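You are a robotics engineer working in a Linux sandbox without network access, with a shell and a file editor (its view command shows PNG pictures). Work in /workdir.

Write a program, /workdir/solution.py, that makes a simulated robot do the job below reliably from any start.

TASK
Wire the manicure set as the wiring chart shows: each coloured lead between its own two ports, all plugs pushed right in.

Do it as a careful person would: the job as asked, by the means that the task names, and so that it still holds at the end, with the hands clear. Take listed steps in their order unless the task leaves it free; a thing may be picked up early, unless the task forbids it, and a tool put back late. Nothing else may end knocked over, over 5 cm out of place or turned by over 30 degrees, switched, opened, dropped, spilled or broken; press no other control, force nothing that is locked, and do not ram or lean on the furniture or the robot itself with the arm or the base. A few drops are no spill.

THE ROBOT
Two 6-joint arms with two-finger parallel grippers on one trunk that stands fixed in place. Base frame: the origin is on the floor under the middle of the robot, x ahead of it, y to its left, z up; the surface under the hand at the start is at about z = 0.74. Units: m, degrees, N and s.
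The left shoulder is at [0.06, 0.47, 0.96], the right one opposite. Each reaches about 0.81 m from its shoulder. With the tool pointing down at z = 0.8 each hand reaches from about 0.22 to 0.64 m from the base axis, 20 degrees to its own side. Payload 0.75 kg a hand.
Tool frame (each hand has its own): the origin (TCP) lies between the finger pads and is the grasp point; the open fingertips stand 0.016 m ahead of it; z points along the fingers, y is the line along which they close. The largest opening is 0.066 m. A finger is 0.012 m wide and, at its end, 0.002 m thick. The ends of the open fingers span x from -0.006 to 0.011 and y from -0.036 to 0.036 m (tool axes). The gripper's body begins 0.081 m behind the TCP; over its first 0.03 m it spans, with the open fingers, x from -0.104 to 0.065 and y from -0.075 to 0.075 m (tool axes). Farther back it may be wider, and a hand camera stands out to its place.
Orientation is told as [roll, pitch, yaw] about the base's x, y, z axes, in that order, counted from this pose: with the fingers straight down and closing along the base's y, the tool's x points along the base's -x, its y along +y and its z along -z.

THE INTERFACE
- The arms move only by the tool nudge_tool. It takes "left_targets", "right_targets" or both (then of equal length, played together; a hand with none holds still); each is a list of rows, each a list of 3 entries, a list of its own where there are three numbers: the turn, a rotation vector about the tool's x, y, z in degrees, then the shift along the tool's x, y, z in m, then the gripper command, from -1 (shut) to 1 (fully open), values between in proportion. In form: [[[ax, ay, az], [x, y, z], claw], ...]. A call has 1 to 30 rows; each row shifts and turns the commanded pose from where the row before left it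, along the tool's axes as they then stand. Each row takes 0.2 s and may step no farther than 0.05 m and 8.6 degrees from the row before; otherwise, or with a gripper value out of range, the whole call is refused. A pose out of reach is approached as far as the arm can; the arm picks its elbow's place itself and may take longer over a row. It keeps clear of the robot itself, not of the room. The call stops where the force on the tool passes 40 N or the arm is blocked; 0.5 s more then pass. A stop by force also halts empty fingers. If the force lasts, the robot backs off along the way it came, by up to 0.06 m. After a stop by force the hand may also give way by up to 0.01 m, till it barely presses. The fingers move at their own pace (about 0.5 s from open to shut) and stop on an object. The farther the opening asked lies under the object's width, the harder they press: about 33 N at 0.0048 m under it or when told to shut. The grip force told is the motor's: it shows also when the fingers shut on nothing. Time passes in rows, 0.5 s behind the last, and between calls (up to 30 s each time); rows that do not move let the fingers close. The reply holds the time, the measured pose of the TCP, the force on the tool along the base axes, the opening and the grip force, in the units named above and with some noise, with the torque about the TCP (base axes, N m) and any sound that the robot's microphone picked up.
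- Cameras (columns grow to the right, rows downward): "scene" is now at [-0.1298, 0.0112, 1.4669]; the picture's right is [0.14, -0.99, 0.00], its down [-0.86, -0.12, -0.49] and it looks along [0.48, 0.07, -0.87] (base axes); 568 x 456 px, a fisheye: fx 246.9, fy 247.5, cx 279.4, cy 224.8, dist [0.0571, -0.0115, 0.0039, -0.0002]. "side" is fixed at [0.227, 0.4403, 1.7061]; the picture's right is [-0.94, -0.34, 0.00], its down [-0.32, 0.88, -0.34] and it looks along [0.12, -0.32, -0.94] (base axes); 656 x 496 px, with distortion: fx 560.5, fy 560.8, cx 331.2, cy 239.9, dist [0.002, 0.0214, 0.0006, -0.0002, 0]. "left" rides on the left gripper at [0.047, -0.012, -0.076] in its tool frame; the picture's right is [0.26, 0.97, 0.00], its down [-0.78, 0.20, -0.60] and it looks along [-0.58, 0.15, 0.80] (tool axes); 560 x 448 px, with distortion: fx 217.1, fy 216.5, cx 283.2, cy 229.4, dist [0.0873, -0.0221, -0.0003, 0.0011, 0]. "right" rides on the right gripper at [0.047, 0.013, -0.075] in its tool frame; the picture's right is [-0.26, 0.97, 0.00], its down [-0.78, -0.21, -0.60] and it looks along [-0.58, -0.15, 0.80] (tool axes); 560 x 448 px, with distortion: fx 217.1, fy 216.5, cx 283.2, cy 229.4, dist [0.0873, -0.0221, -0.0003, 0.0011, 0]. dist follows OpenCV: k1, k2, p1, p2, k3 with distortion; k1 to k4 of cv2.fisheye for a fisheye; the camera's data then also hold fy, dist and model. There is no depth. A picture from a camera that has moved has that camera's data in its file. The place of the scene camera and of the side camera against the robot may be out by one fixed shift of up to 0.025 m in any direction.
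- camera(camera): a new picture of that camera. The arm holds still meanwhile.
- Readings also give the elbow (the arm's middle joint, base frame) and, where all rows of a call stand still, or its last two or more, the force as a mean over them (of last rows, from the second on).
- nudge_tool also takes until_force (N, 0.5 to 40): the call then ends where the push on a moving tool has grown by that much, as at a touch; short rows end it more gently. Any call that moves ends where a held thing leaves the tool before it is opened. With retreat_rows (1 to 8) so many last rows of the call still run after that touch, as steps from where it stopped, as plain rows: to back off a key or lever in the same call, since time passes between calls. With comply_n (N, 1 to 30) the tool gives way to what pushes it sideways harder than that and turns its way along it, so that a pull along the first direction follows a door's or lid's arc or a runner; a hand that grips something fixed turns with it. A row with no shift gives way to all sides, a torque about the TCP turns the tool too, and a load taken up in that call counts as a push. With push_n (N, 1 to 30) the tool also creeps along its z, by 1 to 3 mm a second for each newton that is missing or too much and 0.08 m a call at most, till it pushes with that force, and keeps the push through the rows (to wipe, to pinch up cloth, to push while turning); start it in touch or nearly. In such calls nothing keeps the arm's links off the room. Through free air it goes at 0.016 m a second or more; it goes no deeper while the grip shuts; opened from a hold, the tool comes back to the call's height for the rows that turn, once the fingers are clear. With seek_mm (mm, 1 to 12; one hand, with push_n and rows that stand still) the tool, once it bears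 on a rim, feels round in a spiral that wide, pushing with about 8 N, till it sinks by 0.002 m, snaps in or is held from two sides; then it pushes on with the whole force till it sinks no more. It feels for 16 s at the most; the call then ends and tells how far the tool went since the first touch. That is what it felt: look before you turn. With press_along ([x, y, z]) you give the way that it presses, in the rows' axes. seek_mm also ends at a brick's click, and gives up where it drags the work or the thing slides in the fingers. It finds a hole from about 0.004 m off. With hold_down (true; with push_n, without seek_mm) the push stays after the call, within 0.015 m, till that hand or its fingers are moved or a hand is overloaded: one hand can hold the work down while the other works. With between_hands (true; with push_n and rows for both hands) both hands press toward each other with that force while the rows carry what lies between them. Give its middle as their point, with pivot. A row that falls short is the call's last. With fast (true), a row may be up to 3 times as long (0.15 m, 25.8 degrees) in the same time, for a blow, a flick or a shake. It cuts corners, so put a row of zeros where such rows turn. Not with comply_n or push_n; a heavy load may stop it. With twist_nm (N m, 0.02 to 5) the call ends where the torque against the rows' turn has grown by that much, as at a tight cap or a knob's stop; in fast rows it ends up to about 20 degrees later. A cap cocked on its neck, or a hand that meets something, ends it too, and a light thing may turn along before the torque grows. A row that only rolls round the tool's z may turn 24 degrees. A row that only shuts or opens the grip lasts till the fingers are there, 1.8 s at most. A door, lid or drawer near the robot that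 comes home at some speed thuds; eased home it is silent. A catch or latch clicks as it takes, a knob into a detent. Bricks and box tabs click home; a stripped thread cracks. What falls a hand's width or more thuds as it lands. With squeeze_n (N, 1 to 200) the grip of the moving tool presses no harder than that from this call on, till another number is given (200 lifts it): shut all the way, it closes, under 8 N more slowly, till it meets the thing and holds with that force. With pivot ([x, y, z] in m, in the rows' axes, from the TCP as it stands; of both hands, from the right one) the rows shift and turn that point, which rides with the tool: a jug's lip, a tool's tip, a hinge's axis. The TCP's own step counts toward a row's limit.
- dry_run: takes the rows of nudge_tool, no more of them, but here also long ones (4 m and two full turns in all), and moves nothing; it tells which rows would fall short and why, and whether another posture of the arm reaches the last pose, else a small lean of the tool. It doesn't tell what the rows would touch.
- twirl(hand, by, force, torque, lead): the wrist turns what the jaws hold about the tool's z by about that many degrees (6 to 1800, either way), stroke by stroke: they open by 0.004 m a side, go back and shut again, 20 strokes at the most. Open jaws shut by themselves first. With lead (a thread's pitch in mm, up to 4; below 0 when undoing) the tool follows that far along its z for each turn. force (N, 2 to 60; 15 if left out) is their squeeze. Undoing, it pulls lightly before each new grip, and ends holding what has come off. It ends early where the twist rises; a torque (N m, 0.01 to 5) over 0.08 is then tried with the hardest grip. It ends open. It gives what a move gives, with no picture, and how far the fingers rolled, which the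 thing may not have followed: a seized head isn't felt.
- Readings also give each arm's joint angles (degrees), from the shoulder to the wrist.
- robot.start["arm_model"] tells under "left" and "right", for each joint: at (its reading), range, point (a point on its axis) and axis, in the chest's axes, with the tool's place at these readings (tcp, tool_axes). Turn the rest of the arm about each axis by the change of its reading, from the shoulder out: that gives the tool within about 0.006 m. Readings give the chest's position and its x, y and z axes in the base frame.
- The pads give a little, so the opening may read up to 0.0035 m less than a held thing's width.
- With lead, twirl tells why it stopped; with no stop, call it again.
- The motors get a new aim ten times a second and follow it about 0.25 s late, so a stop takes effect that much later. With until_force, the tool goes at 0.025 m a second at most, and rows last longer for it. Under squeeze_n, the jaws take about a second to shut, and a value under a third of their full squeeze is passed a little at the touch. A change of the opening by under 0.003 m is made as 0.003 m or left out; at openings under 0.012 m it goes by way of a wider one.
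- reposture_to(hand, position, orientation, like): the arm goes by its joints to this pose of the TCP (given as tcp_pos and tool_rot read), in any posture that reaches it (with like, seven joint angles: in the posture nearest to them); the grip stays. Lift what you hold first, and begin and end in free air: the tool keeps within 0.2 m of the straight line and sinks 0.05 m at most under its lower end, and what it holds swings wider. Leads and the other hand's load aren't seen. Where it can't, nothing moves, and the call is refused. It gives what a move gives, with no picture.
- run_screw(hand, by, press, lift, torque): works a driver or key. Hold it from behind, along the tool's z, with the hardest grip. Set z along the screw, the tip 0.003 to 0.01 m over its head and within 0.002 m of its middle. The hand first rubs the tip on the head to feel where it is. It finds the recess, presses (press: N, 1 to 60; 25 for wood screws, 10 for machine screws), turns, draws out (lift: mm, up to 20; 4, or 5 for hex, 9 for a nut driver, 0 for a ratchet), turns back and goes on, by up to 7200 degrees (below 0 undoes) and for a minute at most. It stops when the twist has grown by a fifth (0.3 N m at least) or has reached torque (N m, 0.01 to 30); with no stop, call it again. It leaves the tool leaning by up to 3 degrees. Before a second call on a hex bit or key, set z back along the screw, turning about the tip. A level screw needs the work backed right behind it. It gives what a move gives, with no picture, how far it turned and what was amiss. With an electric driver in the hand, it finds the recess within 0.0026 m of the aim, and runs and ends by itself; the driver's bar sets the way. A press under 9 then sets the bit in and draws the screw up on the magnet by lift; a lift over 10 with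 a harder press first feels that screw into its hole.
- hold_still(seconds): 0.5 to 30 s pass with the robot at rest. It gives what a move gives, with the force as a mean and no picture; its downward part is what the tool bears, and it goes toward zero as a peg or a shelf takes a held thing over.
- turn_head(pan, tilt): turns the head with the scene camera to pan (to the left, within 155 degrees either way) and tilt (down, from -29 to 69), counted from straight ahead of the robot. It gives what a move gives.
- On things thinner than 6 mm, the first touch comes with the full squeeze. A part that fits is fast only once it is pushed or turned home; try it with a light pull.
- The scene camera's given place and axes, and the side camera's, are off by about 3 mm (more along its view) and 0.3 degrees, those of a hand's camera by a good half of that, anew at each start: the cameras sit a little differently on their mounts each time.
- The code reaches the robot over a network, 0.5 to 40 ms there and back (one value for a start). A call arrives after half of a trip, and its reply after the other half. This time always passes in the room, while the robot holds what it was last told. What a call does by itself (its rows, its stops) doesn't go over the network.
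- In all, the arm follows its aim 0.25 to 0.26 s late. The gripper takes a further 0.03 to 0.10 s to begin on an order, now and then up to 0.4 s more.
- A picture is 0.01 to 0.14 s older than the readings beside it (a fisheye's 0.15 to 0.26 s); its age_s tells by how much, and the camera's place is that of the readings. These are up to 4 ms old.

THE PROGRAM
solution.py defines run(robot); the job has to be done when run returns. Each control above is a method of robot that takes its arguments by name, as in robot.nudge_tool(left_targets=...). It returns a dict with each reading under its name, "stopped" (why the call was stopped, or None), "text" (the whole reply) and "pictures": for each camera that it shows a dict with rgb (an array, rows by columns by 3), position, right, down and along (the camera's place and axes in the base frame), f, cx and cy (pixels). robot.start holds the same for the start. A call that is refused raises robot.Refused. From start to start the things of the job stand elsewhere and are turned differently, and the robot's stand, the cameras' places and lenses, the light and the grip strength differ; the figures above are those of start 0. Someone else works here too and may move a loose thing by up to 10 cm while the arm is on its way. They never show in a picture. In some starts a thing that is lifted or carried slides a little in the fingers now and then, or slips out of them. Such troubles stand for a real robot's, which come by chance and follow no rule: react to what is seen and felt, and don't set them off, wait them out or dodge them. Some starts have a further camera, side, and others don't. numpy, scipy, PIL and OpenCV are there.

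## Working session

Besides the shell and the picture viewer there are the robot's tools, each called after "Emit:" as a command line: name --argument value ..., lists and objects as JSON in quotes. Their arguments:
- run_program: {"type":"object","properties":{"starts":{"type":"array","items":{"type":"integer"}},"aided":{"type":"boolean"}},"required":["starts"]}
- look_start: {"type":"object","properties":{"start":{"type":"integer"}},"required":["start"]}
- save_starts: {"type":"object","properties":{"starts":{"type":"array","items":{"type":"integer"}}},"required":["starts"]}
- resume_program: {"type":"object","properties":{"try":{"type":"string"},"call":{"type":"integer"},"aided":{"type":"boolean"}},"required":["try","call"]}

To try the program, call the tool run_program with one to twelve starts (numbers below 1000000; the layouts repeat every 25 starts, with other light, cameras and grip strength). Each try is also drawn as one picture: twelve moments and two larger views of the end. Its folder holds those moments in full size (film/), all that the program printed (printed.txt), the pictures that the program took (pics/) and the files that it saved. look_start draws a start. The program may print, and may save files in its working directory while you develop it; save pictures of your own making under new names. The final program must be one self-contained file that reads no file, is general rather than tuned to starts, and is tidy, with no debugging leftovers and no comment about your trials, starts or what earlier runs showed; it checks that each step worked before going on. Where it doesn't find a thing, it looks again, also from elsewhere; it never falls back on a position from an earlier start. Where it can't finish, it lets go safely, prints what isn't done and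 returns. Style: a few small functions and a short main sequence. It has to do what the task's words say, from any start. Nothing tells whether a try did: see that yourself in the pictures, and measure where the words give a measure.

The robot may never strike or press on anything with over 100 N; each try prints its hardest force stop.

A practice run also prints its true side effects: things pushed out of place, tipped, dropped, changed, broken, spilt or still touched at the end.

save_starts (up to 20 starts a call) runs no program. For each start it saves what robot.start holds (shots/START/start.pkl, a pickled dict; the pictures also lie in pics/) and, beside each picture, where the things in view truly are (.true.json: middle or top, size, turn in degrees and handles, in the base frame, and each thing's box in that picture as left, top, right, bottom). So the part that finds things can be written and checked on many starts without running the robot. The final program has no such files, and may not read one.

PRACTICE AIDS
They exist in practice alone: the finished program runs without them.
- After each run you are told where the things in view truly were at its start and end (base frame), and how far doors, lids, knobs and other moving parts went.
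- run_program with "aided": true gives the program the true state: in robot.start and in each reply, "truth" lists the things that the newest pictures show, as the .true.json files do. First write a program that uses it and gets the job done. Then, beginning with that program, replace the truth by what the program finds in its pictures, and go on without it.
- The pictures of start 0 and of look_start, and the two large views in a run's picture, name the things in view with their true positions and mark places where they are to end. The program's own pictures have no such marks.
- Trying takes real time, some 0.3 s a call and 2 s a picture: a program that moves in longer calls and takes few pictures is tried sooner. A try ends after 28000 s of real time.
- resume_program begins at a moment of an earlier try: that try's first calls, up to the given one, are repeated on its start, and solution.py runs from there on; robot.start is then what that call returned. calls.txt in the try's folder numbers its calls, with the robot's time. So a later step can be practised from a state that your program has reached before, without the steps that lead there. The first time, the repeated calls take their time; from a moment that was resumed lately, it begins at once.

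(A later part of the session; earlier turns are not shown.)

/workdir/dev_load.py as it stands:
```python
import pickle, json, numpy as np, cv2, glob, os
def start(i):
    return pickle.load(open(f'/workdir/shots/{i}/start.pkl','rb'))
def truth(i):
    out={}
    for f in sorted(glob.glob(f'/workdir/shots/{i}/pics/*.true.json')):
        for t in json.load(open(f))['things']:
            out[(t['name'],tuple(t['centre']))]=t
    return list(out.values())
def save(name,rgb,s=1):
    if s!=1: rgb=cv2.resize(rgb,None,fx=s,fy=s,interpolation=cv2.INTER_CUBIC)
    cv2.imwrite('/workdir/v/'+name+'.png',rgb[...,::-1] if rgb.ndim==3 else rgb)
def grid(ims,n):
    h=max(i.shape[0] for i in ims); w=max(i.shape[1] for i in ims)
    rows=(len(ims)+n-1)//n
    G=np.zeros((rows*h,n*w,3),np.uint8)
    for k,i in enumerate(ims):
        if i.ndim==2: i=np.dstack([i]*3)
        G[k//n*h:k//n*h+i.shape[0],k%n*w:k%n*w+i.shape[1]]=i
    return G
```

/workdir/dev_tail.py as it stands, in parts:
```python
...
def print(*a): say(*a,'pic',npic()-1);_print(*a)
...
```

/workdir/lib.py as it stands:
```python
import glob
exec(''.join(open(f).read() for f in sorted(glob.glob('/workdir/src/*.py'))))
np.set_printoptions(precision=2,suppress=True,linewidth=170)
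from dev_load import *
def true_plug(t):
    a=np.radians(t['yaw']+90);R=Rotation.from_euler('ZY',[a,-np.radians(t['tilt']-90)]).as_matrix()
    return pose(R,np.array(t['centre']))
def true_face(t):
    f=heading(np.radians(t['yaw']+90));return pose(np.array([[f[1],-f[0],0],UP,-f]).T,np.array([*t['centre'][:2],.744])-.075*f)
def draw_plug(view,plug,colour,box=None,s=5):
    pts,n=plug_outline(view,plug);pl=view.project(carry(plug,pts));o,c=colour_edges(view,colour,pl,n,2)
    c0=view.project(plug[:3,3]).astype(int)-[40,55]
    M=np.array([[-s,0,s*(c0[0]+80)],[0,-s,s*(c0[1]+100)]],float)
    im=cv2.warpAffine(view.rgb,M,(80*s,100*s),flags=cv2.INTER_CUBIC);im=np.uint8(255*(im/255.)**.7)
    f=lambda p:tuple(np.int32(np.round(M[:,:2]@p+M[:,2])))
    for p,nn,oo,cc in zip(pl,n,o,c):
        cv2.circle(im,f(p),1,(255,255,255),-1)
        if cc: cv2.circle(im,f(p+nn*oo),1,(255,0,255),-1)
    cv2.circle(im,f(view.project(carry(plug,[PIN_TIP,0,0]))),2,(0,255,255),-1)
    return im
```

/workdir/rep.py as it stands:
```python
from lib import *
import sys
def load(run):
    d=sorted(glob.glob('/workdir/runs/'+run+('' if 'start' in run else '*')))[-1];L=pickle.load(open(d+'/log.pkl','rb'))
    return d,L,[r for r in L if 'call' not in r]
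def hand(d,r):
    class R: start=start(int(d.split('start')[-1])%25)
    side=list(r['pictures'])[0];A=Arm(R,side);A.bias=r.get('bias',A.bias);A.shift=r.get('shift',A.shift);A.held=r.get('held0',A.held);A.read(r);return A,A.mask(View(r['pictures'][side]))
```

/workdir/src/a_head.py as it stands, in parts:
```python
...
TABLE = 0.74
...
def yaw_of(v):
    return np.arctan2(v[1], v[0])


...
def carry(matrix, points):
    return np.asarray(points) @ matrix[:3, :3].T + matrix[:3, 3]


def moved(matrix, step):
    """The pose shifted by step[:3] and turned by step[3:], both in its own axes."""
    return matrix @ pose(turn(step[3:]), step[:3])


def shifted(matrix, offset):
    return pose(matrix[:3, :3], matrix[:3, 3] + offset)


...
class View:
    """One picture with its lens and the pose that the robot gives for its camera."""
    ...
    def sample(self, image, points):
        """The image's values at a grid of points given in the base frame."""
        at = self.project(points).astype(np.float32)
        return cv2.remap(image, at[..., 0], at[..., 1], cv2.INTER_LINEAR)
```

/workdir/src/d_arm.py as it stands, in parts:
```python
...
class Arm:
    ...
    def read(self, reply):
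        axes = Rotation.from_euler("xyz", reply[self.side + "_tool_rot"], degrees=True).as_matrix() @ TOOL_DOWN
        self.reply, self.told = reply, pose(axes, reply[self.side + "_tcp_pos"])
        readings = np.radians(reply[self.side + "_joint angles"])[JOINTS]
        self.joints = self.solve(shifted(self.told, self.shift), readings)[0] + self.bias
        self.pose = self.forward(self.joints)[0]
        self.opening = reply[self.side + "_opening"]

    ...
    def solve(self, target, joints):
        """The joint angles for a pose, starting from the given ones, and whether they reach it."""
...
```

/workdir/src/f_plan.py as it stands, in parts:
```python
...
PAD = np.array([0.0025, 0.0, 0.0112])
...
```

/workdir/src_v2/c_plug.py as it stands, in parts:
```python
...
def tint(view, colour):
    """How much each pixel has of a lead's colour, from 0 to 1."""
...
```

View /workdir/v/g2.png

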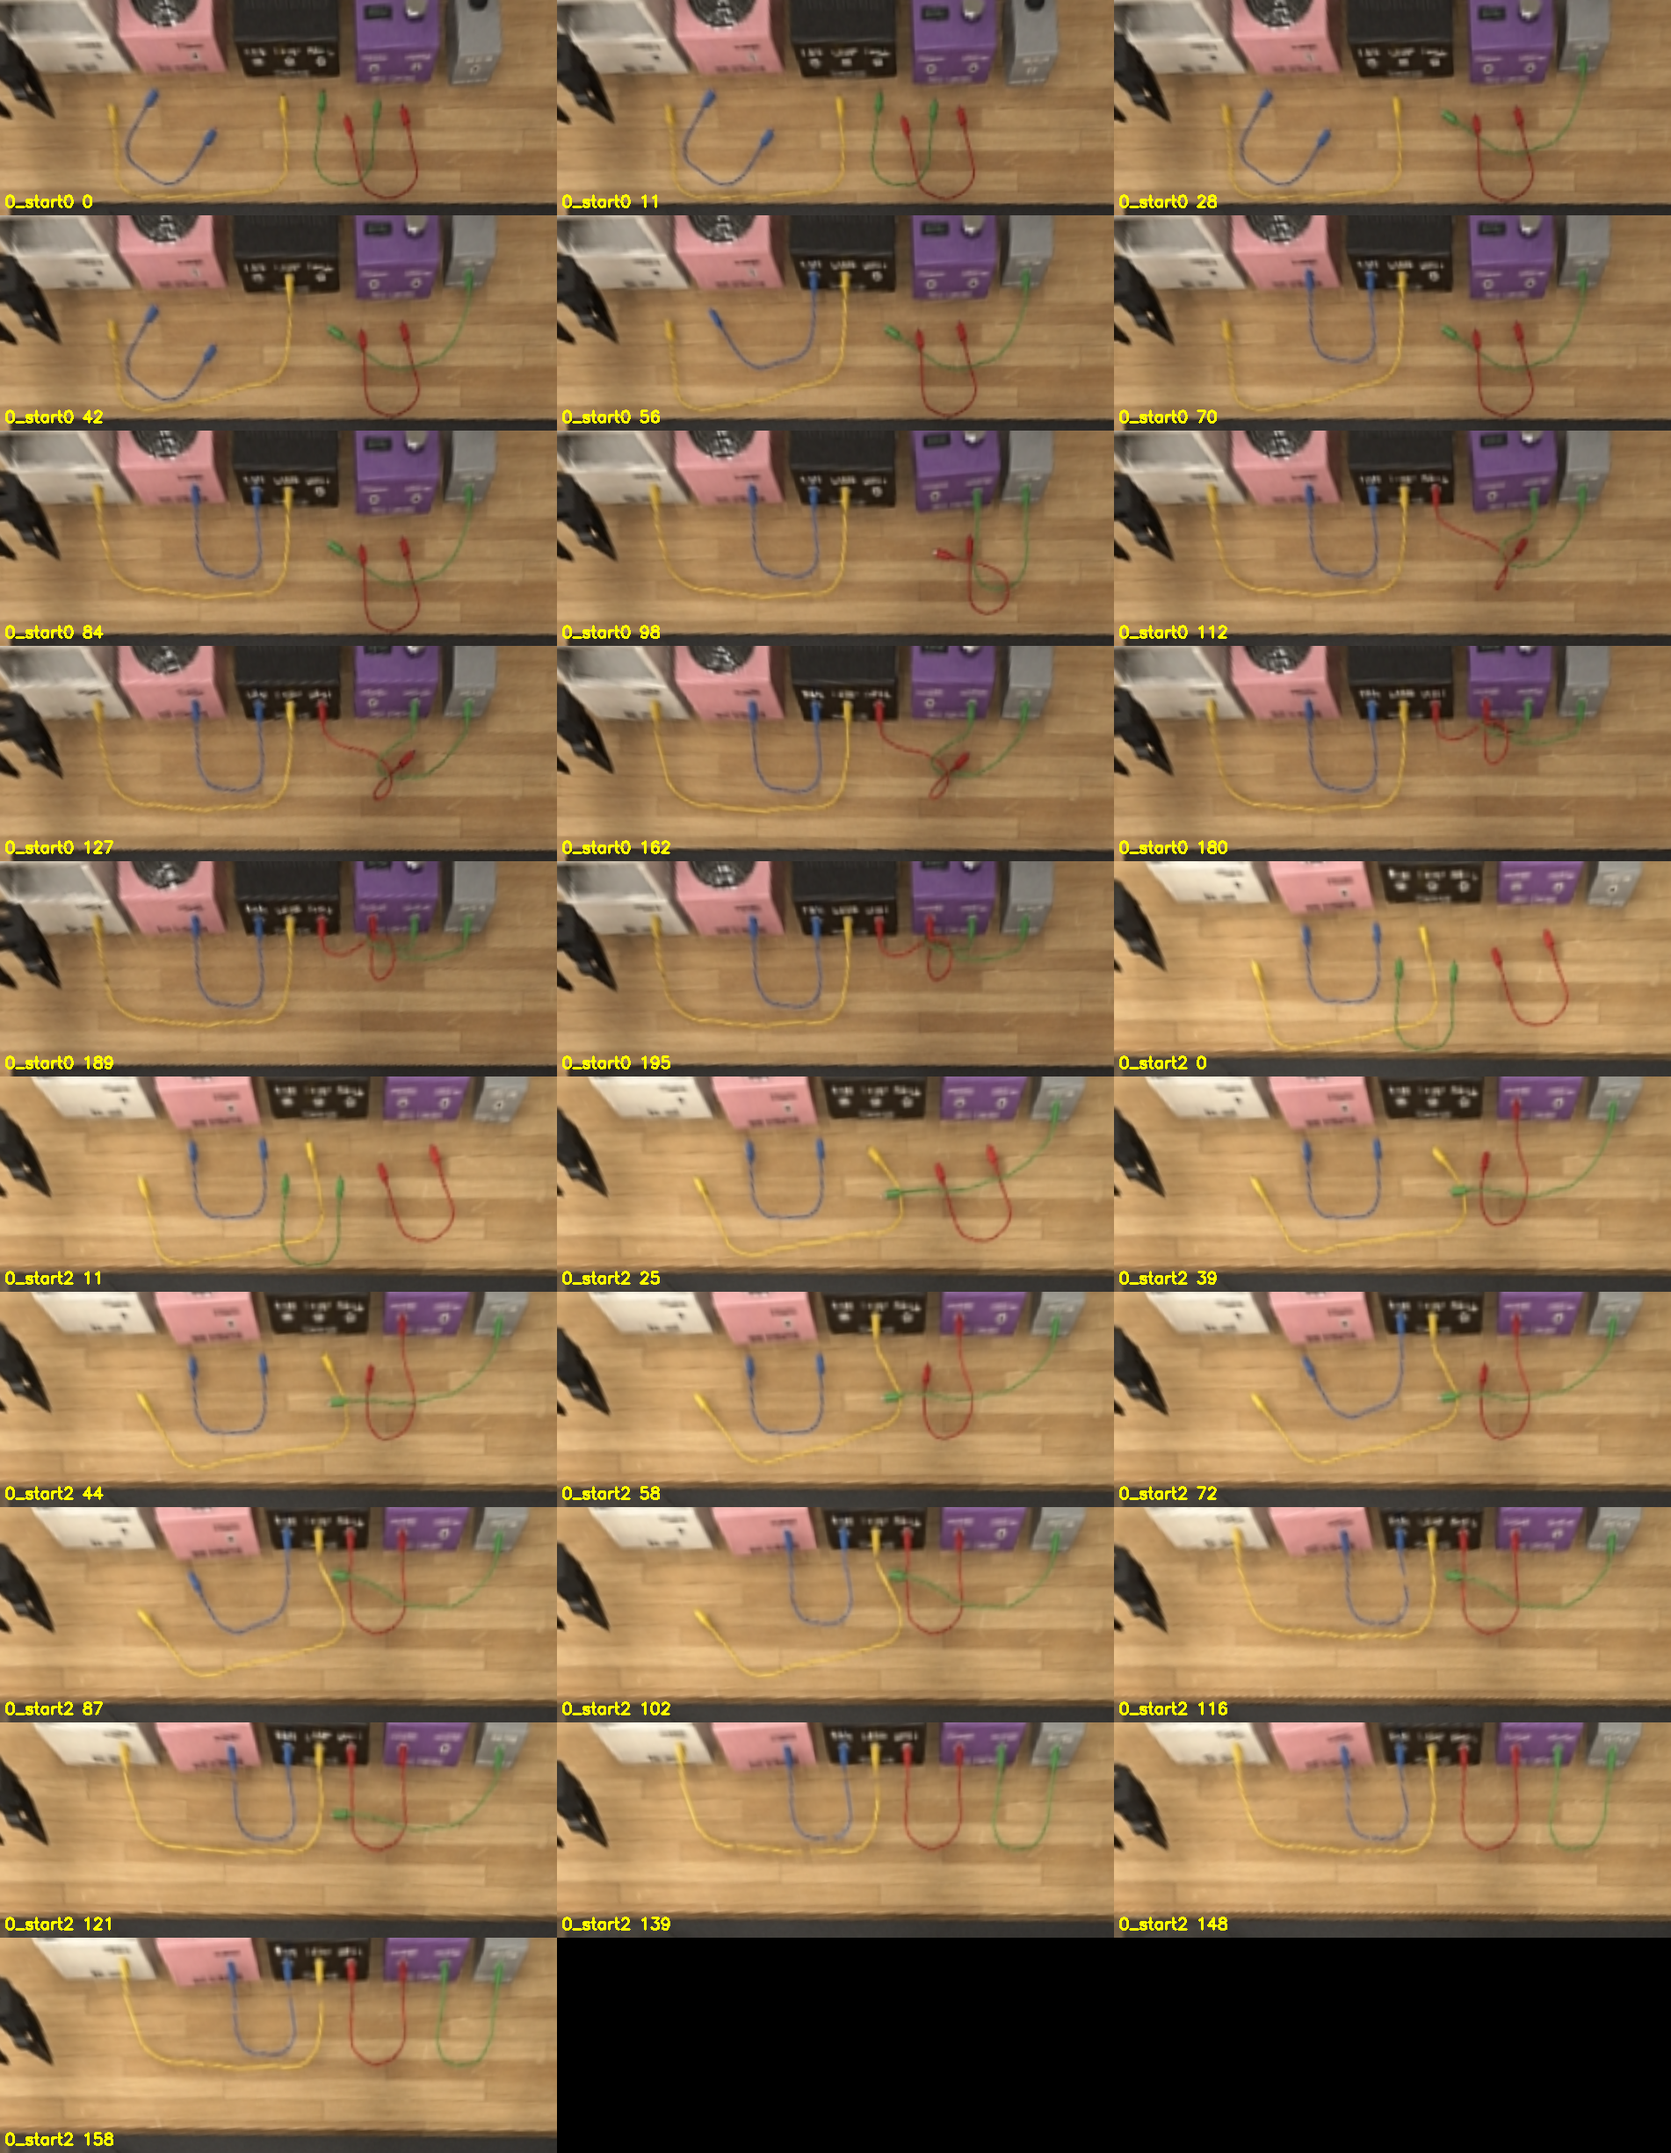

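```bash
cd /workdir && sed -i "s/r-?\\\\d+ e\\\\d+ w\\\\d+/r\\\\S+ e\\\\S+ w\\\\S+/" brief.py && sed -n '/^PORT 0/,$p' runs/020_start3/dev.txt | cut -c1-170 | head -50
```

```text
PORT 0 yellow call 378 pic 116
 inspect 116 l NAIL  m0.96 a19 depth None s0.00
 sight 117 [466.7 475.5 747.1] yaw 7 pitch -0 moved [2.7 -0.5 0.1] s0.76
 sight 118 [465.8 474.9 747.7] yaw 7 pitch -1 moved [-0.9 -0.7 0.6] s0.75
   ! 390 ['stopped in row 1 (left hand): the force on the tool passed its limit a']
 took 119 left tilt 30 0.0126 [-2.0 0.6 -3.5] [0.3 0.3] s0.42 off [2.9 -1.5 4.0]
Trouble: the yellow plug did not get to its port pic 119
 laid left [459.9 470.8 762.1]
PORT 0 yellow call 402 pic 121
 inspect 121 l NAIL  m0.96 a21 depth None s0.00
 sight 122 [468.2 473.7 746.9] yaw 8 pitch -1 moved [2.2 -2.3 -0.1] s0.77
 sight 123 [467.2 473.8 747.5] yaw 8 pitch -1 moved [-1.0 0.0 0.6] s0.73
 took 124 left tilt 30 0.0124 [-0.9 0.9 -2.7] [-0.4 -0.2] s0.44 off [1.1 -1.7 3.6]
  look 125 [0.6 -1.7 49.6] true [1.4 -2.0 47.9] 90 s0.42 m0.97 a7 g [0.5 0.4 15.6] 30 k0.990 F11 r-20 e136 w-24
  look 126 [0.6 -0.0 35.8] true [1.7 0.0 33.9] 90 s0.42 m0.97 a7 g [0.5 0.3 15.6] 29 k0.990 F12 r-20 e133 w-24
  look 127 [1.1 -0.6 21.7] true [1.9 -1.0 19.9] 90 s0.41 m0.96 a7 g [1.0 0.4 15.2] 30 k0.990 F12 r-20 e130 w-24
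  look 128 [-0.5 0.3 12.4] true [0.1 0.0 10.9] 90 s0.42 m0.95 a6 g [0.6 0.2 15.3] 29 k0.990 F11 r-20 e128 w-24
  look 129 [0.3 -0.3 6.6] true [1.2 -1.0 5.9] 90 s0.43 m0.79 a7 g [0.9 0.3 15.3] 29 k0.990 F13 r-20 e127 w-24
  look 130 [0.3 0.6 4.5] true [0.2 -1.0 2.9] 90 s0.42 m0.79 a8 g [0.9 0.2 14.9] 29 k0.990 F13 r-20 e126 w-24
  lined True
  look 131 [-0.0 0.8 -3.6] true [0.4 0.0 -5.1] 90 s0.42 m0.73 a12 g [0.4 0.5 15.4] 28 k0.990 F23 r-20 e124 w-23
  push (0, 2, 4, 6) (False, np.True_)
  look 132 [0.2 -0.2 -7.2] true [-0.3 0.2 -5.4] 88 s0.42 m0.85 a14 g [0.8 0.5 16.0] 30 k1.004 F28 r-20 e119 w-24
  push (9, 12, 15, 18, 21) (False, np.True_)
   ! 442 ['heard: snap']
  look 133 [-0.3 -0.0 -10.7] true [-0.1 0.0 -9.3] 90 s0.43 m0.87 a13 g [3.0 0.5 15.0] 29 k1.000 F40 r-20 e119 w-21
  push (18, 21, 24) (True, np.True_)
  home True [-0.3 -0.0 -10.7] k1.000
 inspect 134 l NAIL  m0.93 a15 depth 10.2 s0.72
 inspect 136 l NAIL  m0.87 a20 depth 9.5 s0.79
 inspect 145 r DRILL m0.91 a14 depth 10.1 s0.78
 inspect 146 r DRILL m0.93 a17 depth 10.7 s0.78
 inspect 147 r HANDP m0.84 a13 depth 9.8 s0.54
PORT 4 red call 491 pic 153
Trouble: the power hub is not where it seemed to be pic 154
PORT 2 blue call 498 pic 156
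Trouble: the power hub is not where it seemed to be pic 157
PORT 1 blue call 505 pic 159
Trouble: the dust extractor is not where it seemed to be pic 160
PORT 3 yellow call 524 pic 166
Trouble: the power hub is not where it seemed to be pic 167
PORT 2 blue call 543 pic 173
Trouble: the power hub is not where it seemed to be pic 174
PORT 3 yellow call 562 pic 180
Trouble: the power hub is not where it seemed to be pic 181
PORT 1 blue call 580 pic 187
Trouble: the dust extractor is not where it seemed to be pic 188
PORT 4 red call 599 pic 194
Trouble: the power hub is not where it seemed to be pic 195
PORT 2 blue call 606 pic 197
```

```bash
cd /workdir && cat > t22.py <<'E'
from lib import *
ims=[]
for i in range(25):
    s=start(i);best=None
    x,y=np.mgrid[0.58:0.24:-0.001,0.22:-0.16:-0.001];G=np.dstack([x,y,0*x+TABLE+.004])
    for n,p in s['pictures'].items():
        v=View(p)
        if n=='scene':continue
        m=[cv2.dilate(np.uint8(v.sample(tint(v,c),G)>.5),np.ones((5,5))) for c in('red','green')]
        o=m[0]&m[1]
        if o.sum()>8:
            a,b=np.argwhere(o)[len(np.argwhere(o))//2];x2,y2=np.mgrid[.06:-.06:-.0004,.06:-.06:-.0004]
            im=v.sample(v.rgb,G[a,b]+np.dstack([x2,y2,0*x2])).copy();cv2.putText(im,'%d %s'%(i,n),(5,20),0,.6,(255,255,0),2);ims.append(im)
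save('g1',grid(ims,5));print(len(ims))
E
python t22.py; grep -A12 "^PORT 5" runs/020_start12/dev.txt | cut -c1-150 | head -0; python - <<'E'
from rep import *
d,L,P=load('020_start3')
for k in (116,117,118,119,120,121,122,123,124,125,134,135,136,137,138,139,154,157):
    r=P[k];print(k,list(r['pictures'])[0],r['left_joint angles'],r['left_tcp_pos'])
E
```

```text
10
116 left [-18.8, 6.4, 0.0, 134.3, 65.1, 30.3, -70.6] [0.4291, 0.4991, 0.8588]
117 left [7.3, 1.7, 0.0, 140.8, -49.5, 13.6, 67.1] [0.4064, 0.4617, 0.8473]
118 left [3.1, 13.8, 0.0, 138.1, -106.4, 4.4, 114.0] [0.4286, 0.4649, 0.7985]
119 left [8.7, 11.2, 0.0, 137.5, -76.3, 14.0, 84.5] [0.4265, 0.461, 0.8149]
120 scene [-7.4, -25.0, 0.0, 139.6, 1.9, 63.6, -10.4] [0.2655, 0.4908, 0.9328]
121 left [-19.2, 5.4, 0.0, 134.5, 64.1, 30.3, -70.0] [0.4282, 0.5024, 0.8633]
122 left [7.1, 0.8, 0.0, 140.6, -47.3, 14.0, 64.1] [0.4083, 0.4627, 0.8529]
123 left [8.0, 13.8, 0.0, 136.9, -83.7, 12.9, 92.7] [0.4298, 0.4631, 0.8034]
124 left [9.2, 10.9, 0.0, 136.8, -68.6, 14.7, 78.4] [0.4258, 0.4583, 0.8164]
125 left [-15.7, 18.9, 0.0, 135.9, -86.7, -24.6, 82.0] [0.4318, 0.4881, 0.7909]
134 left [-14.5, 7.1, 0.0, 133.3, -120.2, -26.9, 120.9] [0.4342, 0.4862, 0.8528]
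135 scene [-10.8, -23.1, 0.0, 139.8, -175.2, -64.4, 163.2] [0.2607, 0.4928, 0.9254]
136 left [-9.5, -19.5, 0.0, 138.7, -175.4, -60.6, 165.7] [0.2783, 0.4922, 0.9171]
137 left [-5.6, -17.3, 0.0, 137.9, -175.3, -58.1, 170.1] [0.2907, 0.4786, 0.9121]
138 left [-3.0, -16.3, 0.0, 137.3, -175.3, -57.3, 173.1] [0.2965, 0.4685, 0.9112]
139 left [-0.8, -15.4, 0.0, 136.7, -175.4, -56.5, 174.6] [0.3021, 0.46, 0.9099]
154 left [0.3, -21.6, 0.0, 138.8, -174.5, -59.9, 174.6] [0.282, 0.4525, 0.9246]
157 left [-0.9, -21.5, 0.0, 139.4, -175.2, -60.3, 174.6] [0.2774, 0.4588, 0.9216]
```

View /workdir/v/g1.png

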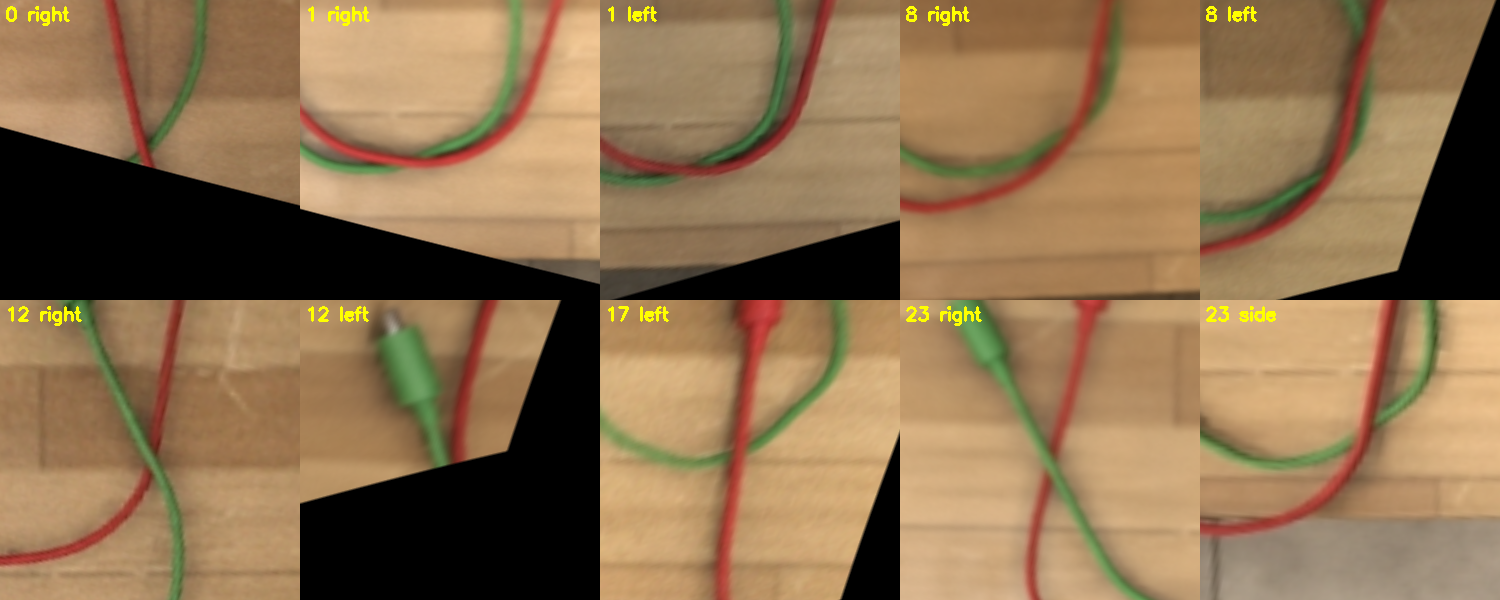

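```bash
cd /workdir && python - <<'E'
from rep import *
d,L,P=load('020_start3')
for i in range(392,397):
    if 'call' in L[i]: print(i,L[i]['stopped'],[l for l in L[i]['text'].split('\n') if 'reach' in l])
E
awk '/^PORT/{p=($2==5)} p' runs/020_start12/dev.txt | awk '{l[NR]=$0} END{for(i=1;i<=NR;i++) if(!(l[i]~/^  look/ && l[i+1]~/^  look/) && l[i]!~/lined|sight/) print l[i]}' | sed -e 's/\[.stopped in row 1.*/STOP/' -e 's/np.True_/T/; s/np.False_/F/' | cut -c1-135 | sed -n '1,48p;100,130p'
```

```text
393 None ["left hand out of reach, approached as far as the arm can: row 3 (row 3: the arm can't take that pose from this posture; short by 0.004 m and 3.0 degrees)"]
394 None []
395 None []
396 None []
PORT 5 red call 159 pic 51
 inspect 51 r DRILL m0.94 a16 depth None s0.00
 took 54 right tilt 18 0.0124 [-0.3 -0.5 -1.7] [1.4 0.4] s0.57 off [1.2 1.3 2.9]
  look 60 [0.5 -0.5 3.4] true [2.2 -0.8 4.4] 88 s0.38 m0.95 a4 g [-2.1 -1.4 16.8] 16 k0.990 F22 r40 e64 w29
  look 61 [-0.6 0.1 -4.1] true [1.3 0.3 -2.6] 86 s0.36 m0.93 a4 g [-1.9 -1.8 16.7] 19 k0.990 F16 r40 e61 w31
  push (0, 2, 4, 6) (False, T)
  look 62 [0.4 0.8 -4.4] true [-0.7 -0.3 -4.6] 94 s0.43 m0.92 a3 g [-0.3 -1.6 14.5] 14 k0.987 F29 r40 e62 w27
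  push (9, 12, 15, 18, 21) (False, T)
   ! 201 STOP
  look 63 [-0.6 -1.1 -7.7] true [0.7 0.2 -5.0] 88 s0.41 m0.39 a4 g [-0.2 -1.7 14.6] 17 k1.000 F3 r40 e54 w36
  push (18, 21, 24) (False, T)
  look 64 [0.6 1.4 -3.4] true [-1.0 0.3 -5.8] 98 s0.41 m0.88 a4 g [0.6 -1.5 14.0] 8 k0.984 F29 r40 e57 w32
  push (18, 21, 24) (False, T)
   ! 207 ['stopped in row 2 (right hand): the force on the tool passed its limit ']
   ! 208 STOP
  look 65 [-1.4 -1.4 -1.9] true [-1.0 0.1 -0.9] 95 s0.37 m0.91 a4 g [0.4 -1.5 14.3] 4 k1.006 F18 r40 e48 w44
  push (18, 21, 24) (False, T)
  home False [-0.5 0.2 -0.0] k0.983
  look 69 [0.6 0.8 5.6] true [1.0 -0.8 6.0] 88 s0.42 m0.93 a5 g [-0.3 -1.8 14.2] 1 k0.983 F40 r40 e37 w56
   ! 220 STOP
  look 70 [0.0 -3.3 7.4] true [1.0 -3.8 7.0] 88 s0.37 m0.91 a6 g [-0.3 -1.6 14.5] 2 k0.983 F37 r40 e37 w57
  push (0, 2, 4, 6) (False, T)
  look 74 [-0.7 -0.2 3.5] true [1.6 1.6 6.0] 89 s0.34 m0.94 a5 g [-0.1 -1.4 14.8] 2 k1.013 F33 r40 e39 w55
   ! 236 STOP
  look 75 [-0.6 -0.2 3.4] true [2.0 1.2 6.0] 88 s0.38 m0.94 a5 g [-0.4 -1.5 15.2] 0 k1.013 F4 r40 e37 w57
  push (0, 2, 4, 6) (False, T)
  look 79 [2.6 1.1 5.3] true [6.0 3.9 10.1] 85 s0.38 m0.94 a5 g [-0.5 -1.6 14.9] -4 k1.043 F33 r40 e32 w62
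  look 83 [0.8 0.7 7.9] true [6.0 3.5 13.1] 84 s0.38 m0.95 a6 g [-1.3 -1.4 16.1] -4 k1.043 F18 r40 e32 w63
   ! 259 STOP
   ! 260 STOP
  look 84 [0.1 10.9 5.2] true [6.4 14.5 10.1] 84 s0.37 m0.93 a5 g [-1.2 -1.4 16.5] -3 k1.043 F20 r40 e30 w65
  push (0, 2, 4, 6) (False, T)
  look 88 [1.6 3.5 11.4] true [9.4 8.2 18.3] 81 s0.36 m0.94 a7 g [-1.7 -1.2 17.3] -6 k1.073 F39 r40 e31 w66
Trouble: the red plug would not go in pic 88
 laid right [498.2 -21.2 760.4]
PORT 5 red call 504 pic 160
 inspect 160 r DRILL m0.94 a26 depth None s0.00
Trouble: the fingers did not close on the red plug pic 162
PORT 5 red call 533 pic 168
 inspect 168 r DRILL m0.94 a18 depth None s0.00
 took 171 right tilt 18 0.0126 [-0.4 -0.5 -3.4] [0.1 0.6] s0.57 off [0.4 4.7 4.7]
  look 177 [-0.3 -0.3 3.3] true [1.4 -0.7 5.1] 86 s0.46 m0.94 a4 g [-1.5 -1.6 18.6] 15 k0.990 F15 r40 e60 w32
  look 178 [-0.5 -0.1 -4.4] true [1.0 0.3 -2.9] 86 s0.41 m0.92 a3 g [-0.7 -1.8 18.0] 19 k0.990 F32 r40 e59 w32
  push (0, 2, 4, 6) (False, T)
  look 179 [0.2 0.9 -4.4] true [-0.2 -0.3 -4.9] 94 s0.44 m0.92 a3 g [-0.0 -1.4 16.4] 12 k0.987 F33 r40 e61 w27
  push (9, 12, 15, 18, 21) (False, T)
   ! 574 STOP
  look 180 [-0.6 -0.4 -7.1] true [0.0 0.0 -6.0] 90 s0.43 m0.88 a3 g [-0.2 -1.6 16.9] 10 k1.000 F24 r40 e53 w38
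   ! 707 STOP
   ! 708 ['heard: snap']
   ! 709 STOP
  look 222 [0.0 -0.6 -10.6] true [0.4 0.0 -10.0] 90 s0.56 m0.90 a23 g [1.5 0.2 9.5] 21 k1.002 F24 r-30 e47 w37
  push (18, 21, 24) (True, T)
  home True [0.0 -0.6 -10.6] k1.002
 inspect 223 l DRILL m0.90 a28 depth 9.7 s0.75
 inspect 225 l NAIL  m0.92 a20 depth 9.9 s0.77
 inspect 226 l DUST  m0.86 a23 depth 9.5 s0.78
 inspect 227 l POWER m0.93 a29 depth 9.0 s0.78
 inspect 228 l POWER m0.94 a30 depth 9.5 s0.75
 inspect 229 l POWER m0.95 a17 depth 9.8 s0.78
 inspect 230 r DRILL m0.92 a13 depth 9.3 s0.74
 inspect 231 r DRILL m0.92 a24 depth 9.9 s0.74
 inspect 232 r HANDP m0.84 a16 depth 8.3 s0.73
All plugs are in. pic 232
```

```bash
cd /workdir && grep -h "^ took" runs/020_*/dev.txt | awk '{$1="";$2="";print}' | sed 's/ tilt / /; s/ight//; s/eft//' | paste - - | cut -c1-170; grep -B6 "did not close\|sits badly" runs/020_*/dev.txt | cut -c17-150
```

```text
  r 18 0.0124 [1.2 0.6 2.4] [-0.3 0.2] s0.53 off [-1.8 0.1 -0.9]	  l 18 0.0126 [0.2 1.2 0.4] [-1.7 0.3] s0.47 off [0.6 1.8 0.4]
  l 12 0.0124 [0.3 0.8 0.2] [1.5 0.2] s0.53 off [0.2 -0.4 0.7]	  l 18 0.0126 [-0.8 1.1 0.3] [0.3 0.4] s0.55 off [1.3 1.7 1.4]
  l 12 0.0124 [0.9 0.8 -0.2] [1.2 -0.5] s0.47 off [-0.8 0.6 0.6]	  r 18 0.0126 [-1.7 1.3 1.5] [-0.4 -0.4] s0.47 off [-0.1 3.8 -0.7]
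  r 24 0.0126 [-3.0 1.7 1.4] [1.3 0.6] s0.41 off [2.0 2.9 1.2]	  r 18 0.0126 [6.3 -0.9 4.7] [-11.7 -1.2] s0.47 off [1.3 -0.5 -0.8]
  r 18 0.0126 [0.3 -1.4 1.3] [-1.5 -0.2] s0.53 off [1.3 -0.8 -1.2]	  r 18 0.0126 [1.5 -1.3 1.2] [-0.3 -1.1] s0.48 off [0.0 -3.8 -0.7]
  l 12 0.0126 [0.4 1.3 1.1] [-0.6 -0.1] s0.59 off [0.2 1.1 0.5]	  r 18 0.0126 [-1.0 -0.5 -0.3] [2.1 0.4] s0.57 off [0.2 0.6 3.0]
  r 18 0.0126 [-3.1 -1.7 -1.3] [1.3 -0.6] s0.49 off [2.7 0.1 2.7]	  r 18 0.0124 [-0.3 -0.5 -1.7] [1.4 0.4] s0.57 off [1.2 1.3 2.9]
  l 18 0.0126 [-1.4 1.6 0.1] [-0.1 -0.7] s0.53 off [1.5 -3.3 2.5]	  l 18 0.0124 [-1.6 1.1 1.3] [-1.5 -0.2] s0.47 off [1.4 -0.6 -0.1]
  l 18 0.0124 [0.7 1.6 -0.9] [-0.0 0.0] s0.23 off [0.1 1.2 0.5]	  l 18 0.0126 [-0.1 1.3 0.4] [-1.2 0.0] s0.27 off [1.1 -0.2 0.1]
  l 18 0.0124 [1.1 1.1 0.7] [-0.2 0.4] s0.48 off [-0.6 -0.2 -0.9]	  r 18 0.0126 [-0.4 -0.5 -3.4] [0.1 0.6] s0.57 off [0.4 4.7 4.7]
  l 24 0.0126 [-3.1 1.2 1.2] [-0.6 0.4] s0.47 off [4.3 -3.2 6.6]	  r 18 0.0126 [1.3 0.5 -3.4] [3.1 -0.0] s0.56 off [-0.7 1.7 6.7]
  r 18 0.0122 [6.9 -0.0 -4.9] [0.7 -0.0] s0.50 off [-0.5 0.1 6.7]	  r 18 0.0126 [9.1 -1.6 -4.1] [4.6 -0.9] s0.47 off [2.9 -9.1 10.1]
  l 24 0.0126 [-0.2 1.4 1.1] [-1.4 0.1] s0.41 off [1.2 0.1 -0.4]	  l 18 0.0126 [-1.6 1.3 1.9] [0.7 -0.3] s0.52 off [0.8 0.9 -0.0]
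  r 24 0.0126 [1.7 0.3 -4.4] [0.7 0.7] s0.55 off [1.1 3.7 6.3]	  l 18 0.0126 [-0.6 1.3 1.6] [-0.2 -0.2] s0.54 off [0.3 0.8 -0.2]
  l 18 0.0126 [1.4 1.6 1.6] [-1.8 0.1] s0.45 off [-1.2 0.3 -1.5]	  r 18 0.0126 [-5.7 -1.7 -1.9] [8.3 -0.1] s0.40 off [4.0 -5.6 7.1]
  l 12 0.0124 [-0.7 0.5 -1.5] [1.9 -0.6] s0.57 off [1.4 -1.9 2.8]	  r 24 0.0126 [1.2 -0.1 -2.0] [-0.6 -0.3] s0.50 off [-0.8 3.4 3.7]
  r 18 0.0126 [-1.9 -0.8 1.7] [1.7 -0.1] s0.52 off [1.0 0.8 0.1]	  l 24 0.0124 [-1.9 0.8 -2.0] [-0.6 -0.5] s0.54 off [2.4 -0.3 3.8]
  r 18 0.0126 [0.7 1.1 1.3] [0.6 -0.4] s0.49 off [-0.2 1.1 0.2]	  l 18 0.0126 [-1.0 0.4 -1.2] [0.7 -0.4] s0.44 off [0.3 -1.4 2.4]
  l 12 0.0126 [-1.4 0.5 -0.3] [1.8 -0.4] s0.52 off [1.7 -2.4 2.8]	  l 18 0.0126 [-0.5 0.5 -1.9] [0.0 0.0] s0.48 off [0.7 -2.3 3.5]
  l 30 0.0126 [-2.0 0.6 -3.5] [0.3 0.3] s0.42 off [2.9 -1.5 4.0]	  l 30 0.0124 [-0.9 0.9 -2.7] [-0.4 -0.2] s0.44 off [1.1 -1.7 3.6]
/dev.txt-  home True [-0.1 -0.6 -10.6] k1.009
/dev.txt- inspect 158 l NAIL  m0.91 a20 depth 9.9 s0.75
/dev.txt-PORT 5 red call 504 pic 160
/dev.txt- inspect 160 r DRILL m0.94 a26 depth None s0.00
/dev.txt- sight 161 [503.6 -27.0 745.8] yaw -21 pitch -1 moved [-0.4 3.0 -1.2] s0.79
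/dev.txt- sight 162 [503.5 -27.1 746.7] yaw -21 pitch -0 moved [-0.1 -0.2 0.8] s0.65
/dev.txt:Trouble: the fingers did not close on the red plug pic 162

dev.txt- inspect 38 r DRILL m0.90 a15 depth 10.2 s0.71
dev.txt-PORT 6 green call 121 pic 40
dev.txt- inspect 40 r DRILL m0.93 a22 depth None s0.00
dev.txt- sight 41 [407.4 13.5 745.4] yaw 94 pitch -1 moved [1.4 -0.5 -1.6] s0.72
dev.txt- sight 42 [407.7 14.7 744.9] yaw 93 pitch -3 moved [0.3 1.3 -0.5] s0.71
dev.txt- took 43 right tilt 18 0.0126 [9.1 -1.6 -4.1] [4.6 -0.9] s0.47 off [2.9 -9.1 10.1]
dev.txt:Trouble: the green plug sits badly in the fingers pic 43
```

```bash
cd /workdir && cat > t23.py <<'E'
from rep import *
np.set_printoptions(precision=1)
for run,ks in eval(sys.argv[1]):
    d,L,P=load(run)
    for k in ks:
        r=P[k];A,_=hand(d,r);i=[j for j,q in enumerate(L) if q is r][0];print(run,k,A.side,'yaw %.0f'%np.degrees(yaw_of(r['plug'][:3,0])),np.degrees(A.joints).round())
        out=[]
        for q in L[i:i+7]:
            A.read(q);out.append('%s%s F%.0f'%(carry(np.linalg.inv(r['plug']),carry(A.pose,PAD+[0,A.held[1,3],0]))*1e3,'%.0f'%(A.opening*1e3),np.linalg.norm(q[A.side+'_contact_force'])))
        print('  ',' | '.join(out))
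E
python t23.py "[('020_start2',[14,28,42,75,128]),('020_start12',[53,162,170,212]),('020_start3',[46,89])]"; grep -h " sight" runs/020_start2/dev.txt | awk '{printf $2" "}'
```

```text
020_start2 14 right yaw -3 [ 64.  53.  59. -18.  62.  75.]
   [-17.6  -8.   43.3]33 F22 | [-16.7  -7.8  42. ]0 F17 | [-7.5 -1.8 20. ]0 F24 | [-7.  -1.8 20.3]22 F9 | [-6.   0.9  6.9]24 F37 | [-4.6  2.1  6.8]13 F1 | [-4.7  1.2  6.6]13 F5
020_start2 28 right yaw 19 [ 41.  31. 103. -12.  31.  31.]
   [-23.1  -5.4  41.5]33 F15 | [-22.8  -5.9  41. ]0 F8 | [-10.2  -1.7  19.5]0 F17 | [-10.2  -0.8  19.6]22 F2 | [-5.1  0.5  6.2]22 F6 | [-4.5  0.8  6.6]12 F2 | [-27.4   0.7  61.7]12 F17
020_start2 42 right yaw 93 [ 53.  45.  74.  14.  49. -49.]
   [-22.8   6.3  43.2]33 F19 | [-21.8   5.5  43.3]0 F4 | [-10.1   2.3  19.3]0 F21 | [-10.6   2.3  17.9]22 F1 | [-0.9 -5.5  8.6]21 F28 | [-1.  -7.6 10.1]13 F6 | [-24.4  -7.8  59.6]13 F22
020_start2 75 right yaw -7 [ 57.  49.  69. -25.  55.  78.]
   [-17.2  -8.3  40. ]33 F19 | [-17.4  -7.9  39.9]0 F1 | [-10.1  -1.9  19.4]0 F21 | [-9.2 -0.8 19.3]22 F12 | [-4.4  1.5  5.8]24 F33 | [-2.8  1.8  6.2]13 F11 | [-24.5  -0.5  54. ]13 F23
020_start2 128 right yaw 82 [ 52.  52.  61.  10.  54. -34.]
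   [-24.3   7.2  42.9]33 F22 | [-23.8   6.5  43. ]0 F3 | [-10.5   0.   19.6]0 F27 | [-10.2  -0.1  19.1]22 F18 | [-1.7 -4.2  7.4]22 F31 | [-0.  -3.8  7.1]13 F20 | [-23.2  -1.   53.4]13 F27
020_start12 53 right yaw -15 [ 51.  57.  51. -18.  66.  74.]
   [-12.1 -10.3  41. ]33 F20 | [-11.6 -11.6  39.4]0 F20 | [-7.6 -4.7 16.1]0 F26 | [-6.3 -4.  18.3]22 F2 | [-4.1  1.2  2.4]23 F13 | [-2.8  1.2  2.9]12 F6 | [-23.2   0.1  53.1]12 F29
020_start12 162 right yaw -21 [ 51.  58.  50. -17.  68.  78.]
   [-12.8 -17.8  29.8]33 F27 | [-12.9 -18.4  27.1]0 F18 | [-9.1 -5.3 12.6]0 F29 | [-8.8 -4.4 13.7]22 F21 | [-4.4  1.7  2.4]22 F33 | [-3.1  2.   5. ]0 F26 | [-3.2  3.   6.9]22 F25
020_start12 170 right yaw -18 [ 50.  54.  59. -13.  49.  77.]
   [-17.3  -8.5  40.6]33 F23 | [-17.1  -8.2  40.5]0 F3 | [-8.3 -3.3 16.9]0 F30 | [-8.6 -3.6 17.3]22 F22 | [-3.8  4.1  4.5]22 F32 | [-3.6  4.   4.6]13 F16 | [-25.4   2.3  54.8]13 F28
020_start12 212 left yaw -16 [ 50.  56.  55. -17.  52.  42.]
   [-19.4  10.7  32.5]33 F24 | [-19.1  11.   32.5]0 F14 | [-11.    2.8  15.1]0 F25 | [-9.6  2.3 17. ]22 F11 | [-2.  -2.4  1.1]22 F25 | [ 0.3 -3.1  6.6]13 F27 | [-21.6  -1.5  51.4]13 F30
020_start3 46 left yaw -30 [ 60.  55.  55. -16.  50.  38.]
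   [-19.8   7.2  39.1]33 F24 | [-18.3   6.7  39.7]0 F11 | [-10.    0.6  17.6]0 F26 | [-9.9  1.  17.2]22 F16 | [-2.8 -1.2  3.7]22 F28 | [-1.6 -0.6  3.8]12 F12 | [-24.5   1.7  51.3]12 F28
020_start3 89 left yaw -23 [ 32.  17. 124.  -3.  27.  12.]
   [-21.3   0.5  44.5]33 F12 | [-21.    0.3  44.1]0 F5 | [-9.7  0.  16.8]0 F11 | [-9.2 -0.5 16.7]22 F6 | [-4.  -1.3  2.3]22 F27 | [-2.4 -2.8  2.7]13 F7 | [-23.3  -2.3  59.9]13 F16
13 14 27 28 41 42 46 47 60 61 74 75 89 90 104 105 118 119 127 128 
```

```bash
cd /workdir && cat > t24.py <<'E'
from rep import *
np.set_printoptions(precision=2)
run,ks=eval(sys.argv[1])
d,L,P=load(run)
for k in ks:
    r=P[k];A,_=hand(d,r);i=[j for j,q in enumerate(L) if q is r][0]
    cmd=None;prev=None
    for j,q in enumerate(L[:i+6]):
        A.read(q)
        if cmd is None: cmd=A.told
        if 'call' in q:
            rows=q['call'][1].get(A.side+'_targets',[])
            for a,s,c in rows: cmd=moved(cmd,np.r_[s,np.radians(a)])
            if rows and q['stopped']: cmd=A.told
        if j>=i-1 and 'call' in q:
            cj=A.solve(shifted(cmd,A.shift),A.joints-A.bias)[0]+A.bias
            print(j,len(rows),'t%.1f'%q['t'],'cmd-meas',np.degrees(cj-A.joints),'moved',np.degrees(A.joints-prev)[:3] if prev is not None else '','z %.1f'%(1e3*carry(np.linalg.inv(r['plug']),carry(A.pose,PAD))[2]))
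            prev=A.joints
    print()
E
python t24.py "('020_start2',[14,28,47])"
```

```text
33 3 t52.6 cmd-meas [-0.17  0.89 -0.6   0.26 -0.49 -0.59] moved  z 43.3
35 3 t53.9 cmd-meas [ 0.08 -0.48  0.13  0.07 -0.04  0.25] moved [-0.09  0.21 -0.15] z 42.0
36 3 t55.0 cmd-meas [-0.04  0.83  0.16 -0.36 -0.89  0.14] moved [-0.56  4.02 -3.45] z 20.0
37 3 t56.2 cmd-meas [ 0.07 -0.34  0.58  0.12 -0.56 -0.02] moved [ 0.02  0.04 -0.09] z 20.3
38 4 t57.5 cmd-meas [-0.14  2.2  -1.15 -0.03 -0.61  0.02] moved [ 0.03  1.86 -0.97] z 6.9
39 3 t58.3 cmd-meas [0. 0. 0. 0. 0. 0.] moved [-0.05  0.43 -0.85] z 6.8

80 3 t98.3 cmd-meas [-0.12  1.54 -1.46 -0.88  0.27  0.59] moved  z 41.5
82 3 t99.6 cmd-meas [ 0.09  0.25 -0.77 -0.94  0.56  0.4 ] moved [-0.02  0.06  0.04] z 41.0
83 3 t100.7 cmd-meas [-0.02  1.8  -1.44 -0.76  0.16  0.31] moved [-0.02  4.45 -2.96] z 19.5
84 3 t101.9 cmd-meas [-0.09  0.52 -0.76 -0.88  0.39  0.26] moved [ 0.09  0.03 -0.08] z 19.6
85 4 t103.6 cmd-meas [0. 0. 0. 0. 0. 0.] moved [-0.12  2.54 -1.68] z 6.3
86 3 t104.7 cmd-meas [-0.04 -0.33  0.07  0.25  0.14 -0.26] moved [ 0.04 -0.02 -0.  ] z 6.6

148 2 t176.5 cmd-meas [-27.    -1.3   54.41 -52.75 -51.89  39.36] moved  z 34.0
150 3 t177.8 cmd-meas [-26.81  -2.63  55.51 -51.69 -52.09  38.33] moved [-0.05  0.06 -0.05] z 33.7
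151 2 t178.8 cmd-meas [-26.69  -1.    53.48 -51.59 -52.01  37.4 ] moved [-0.86  3.46 -3.17] z 13.8
152 3 t179.9 cmd-meas [-26.58  -2.56  54.84 -51.59 -51.99  37.61] moved [-0.01  0.06 -0.12] z 13.8
153 3 t181.1 cmd-meas [-26.46  -0.59  53.   -52.98 -51.19  39.08] moved [-0.22  2.81 -2.59] z -0.7
154 3 t182.2 cmd-meas [-26.31  -2.4   54.55 -52.98 -51.35  39.56] moved [ 0.    0.05 -0.1 ] z -0.4
```

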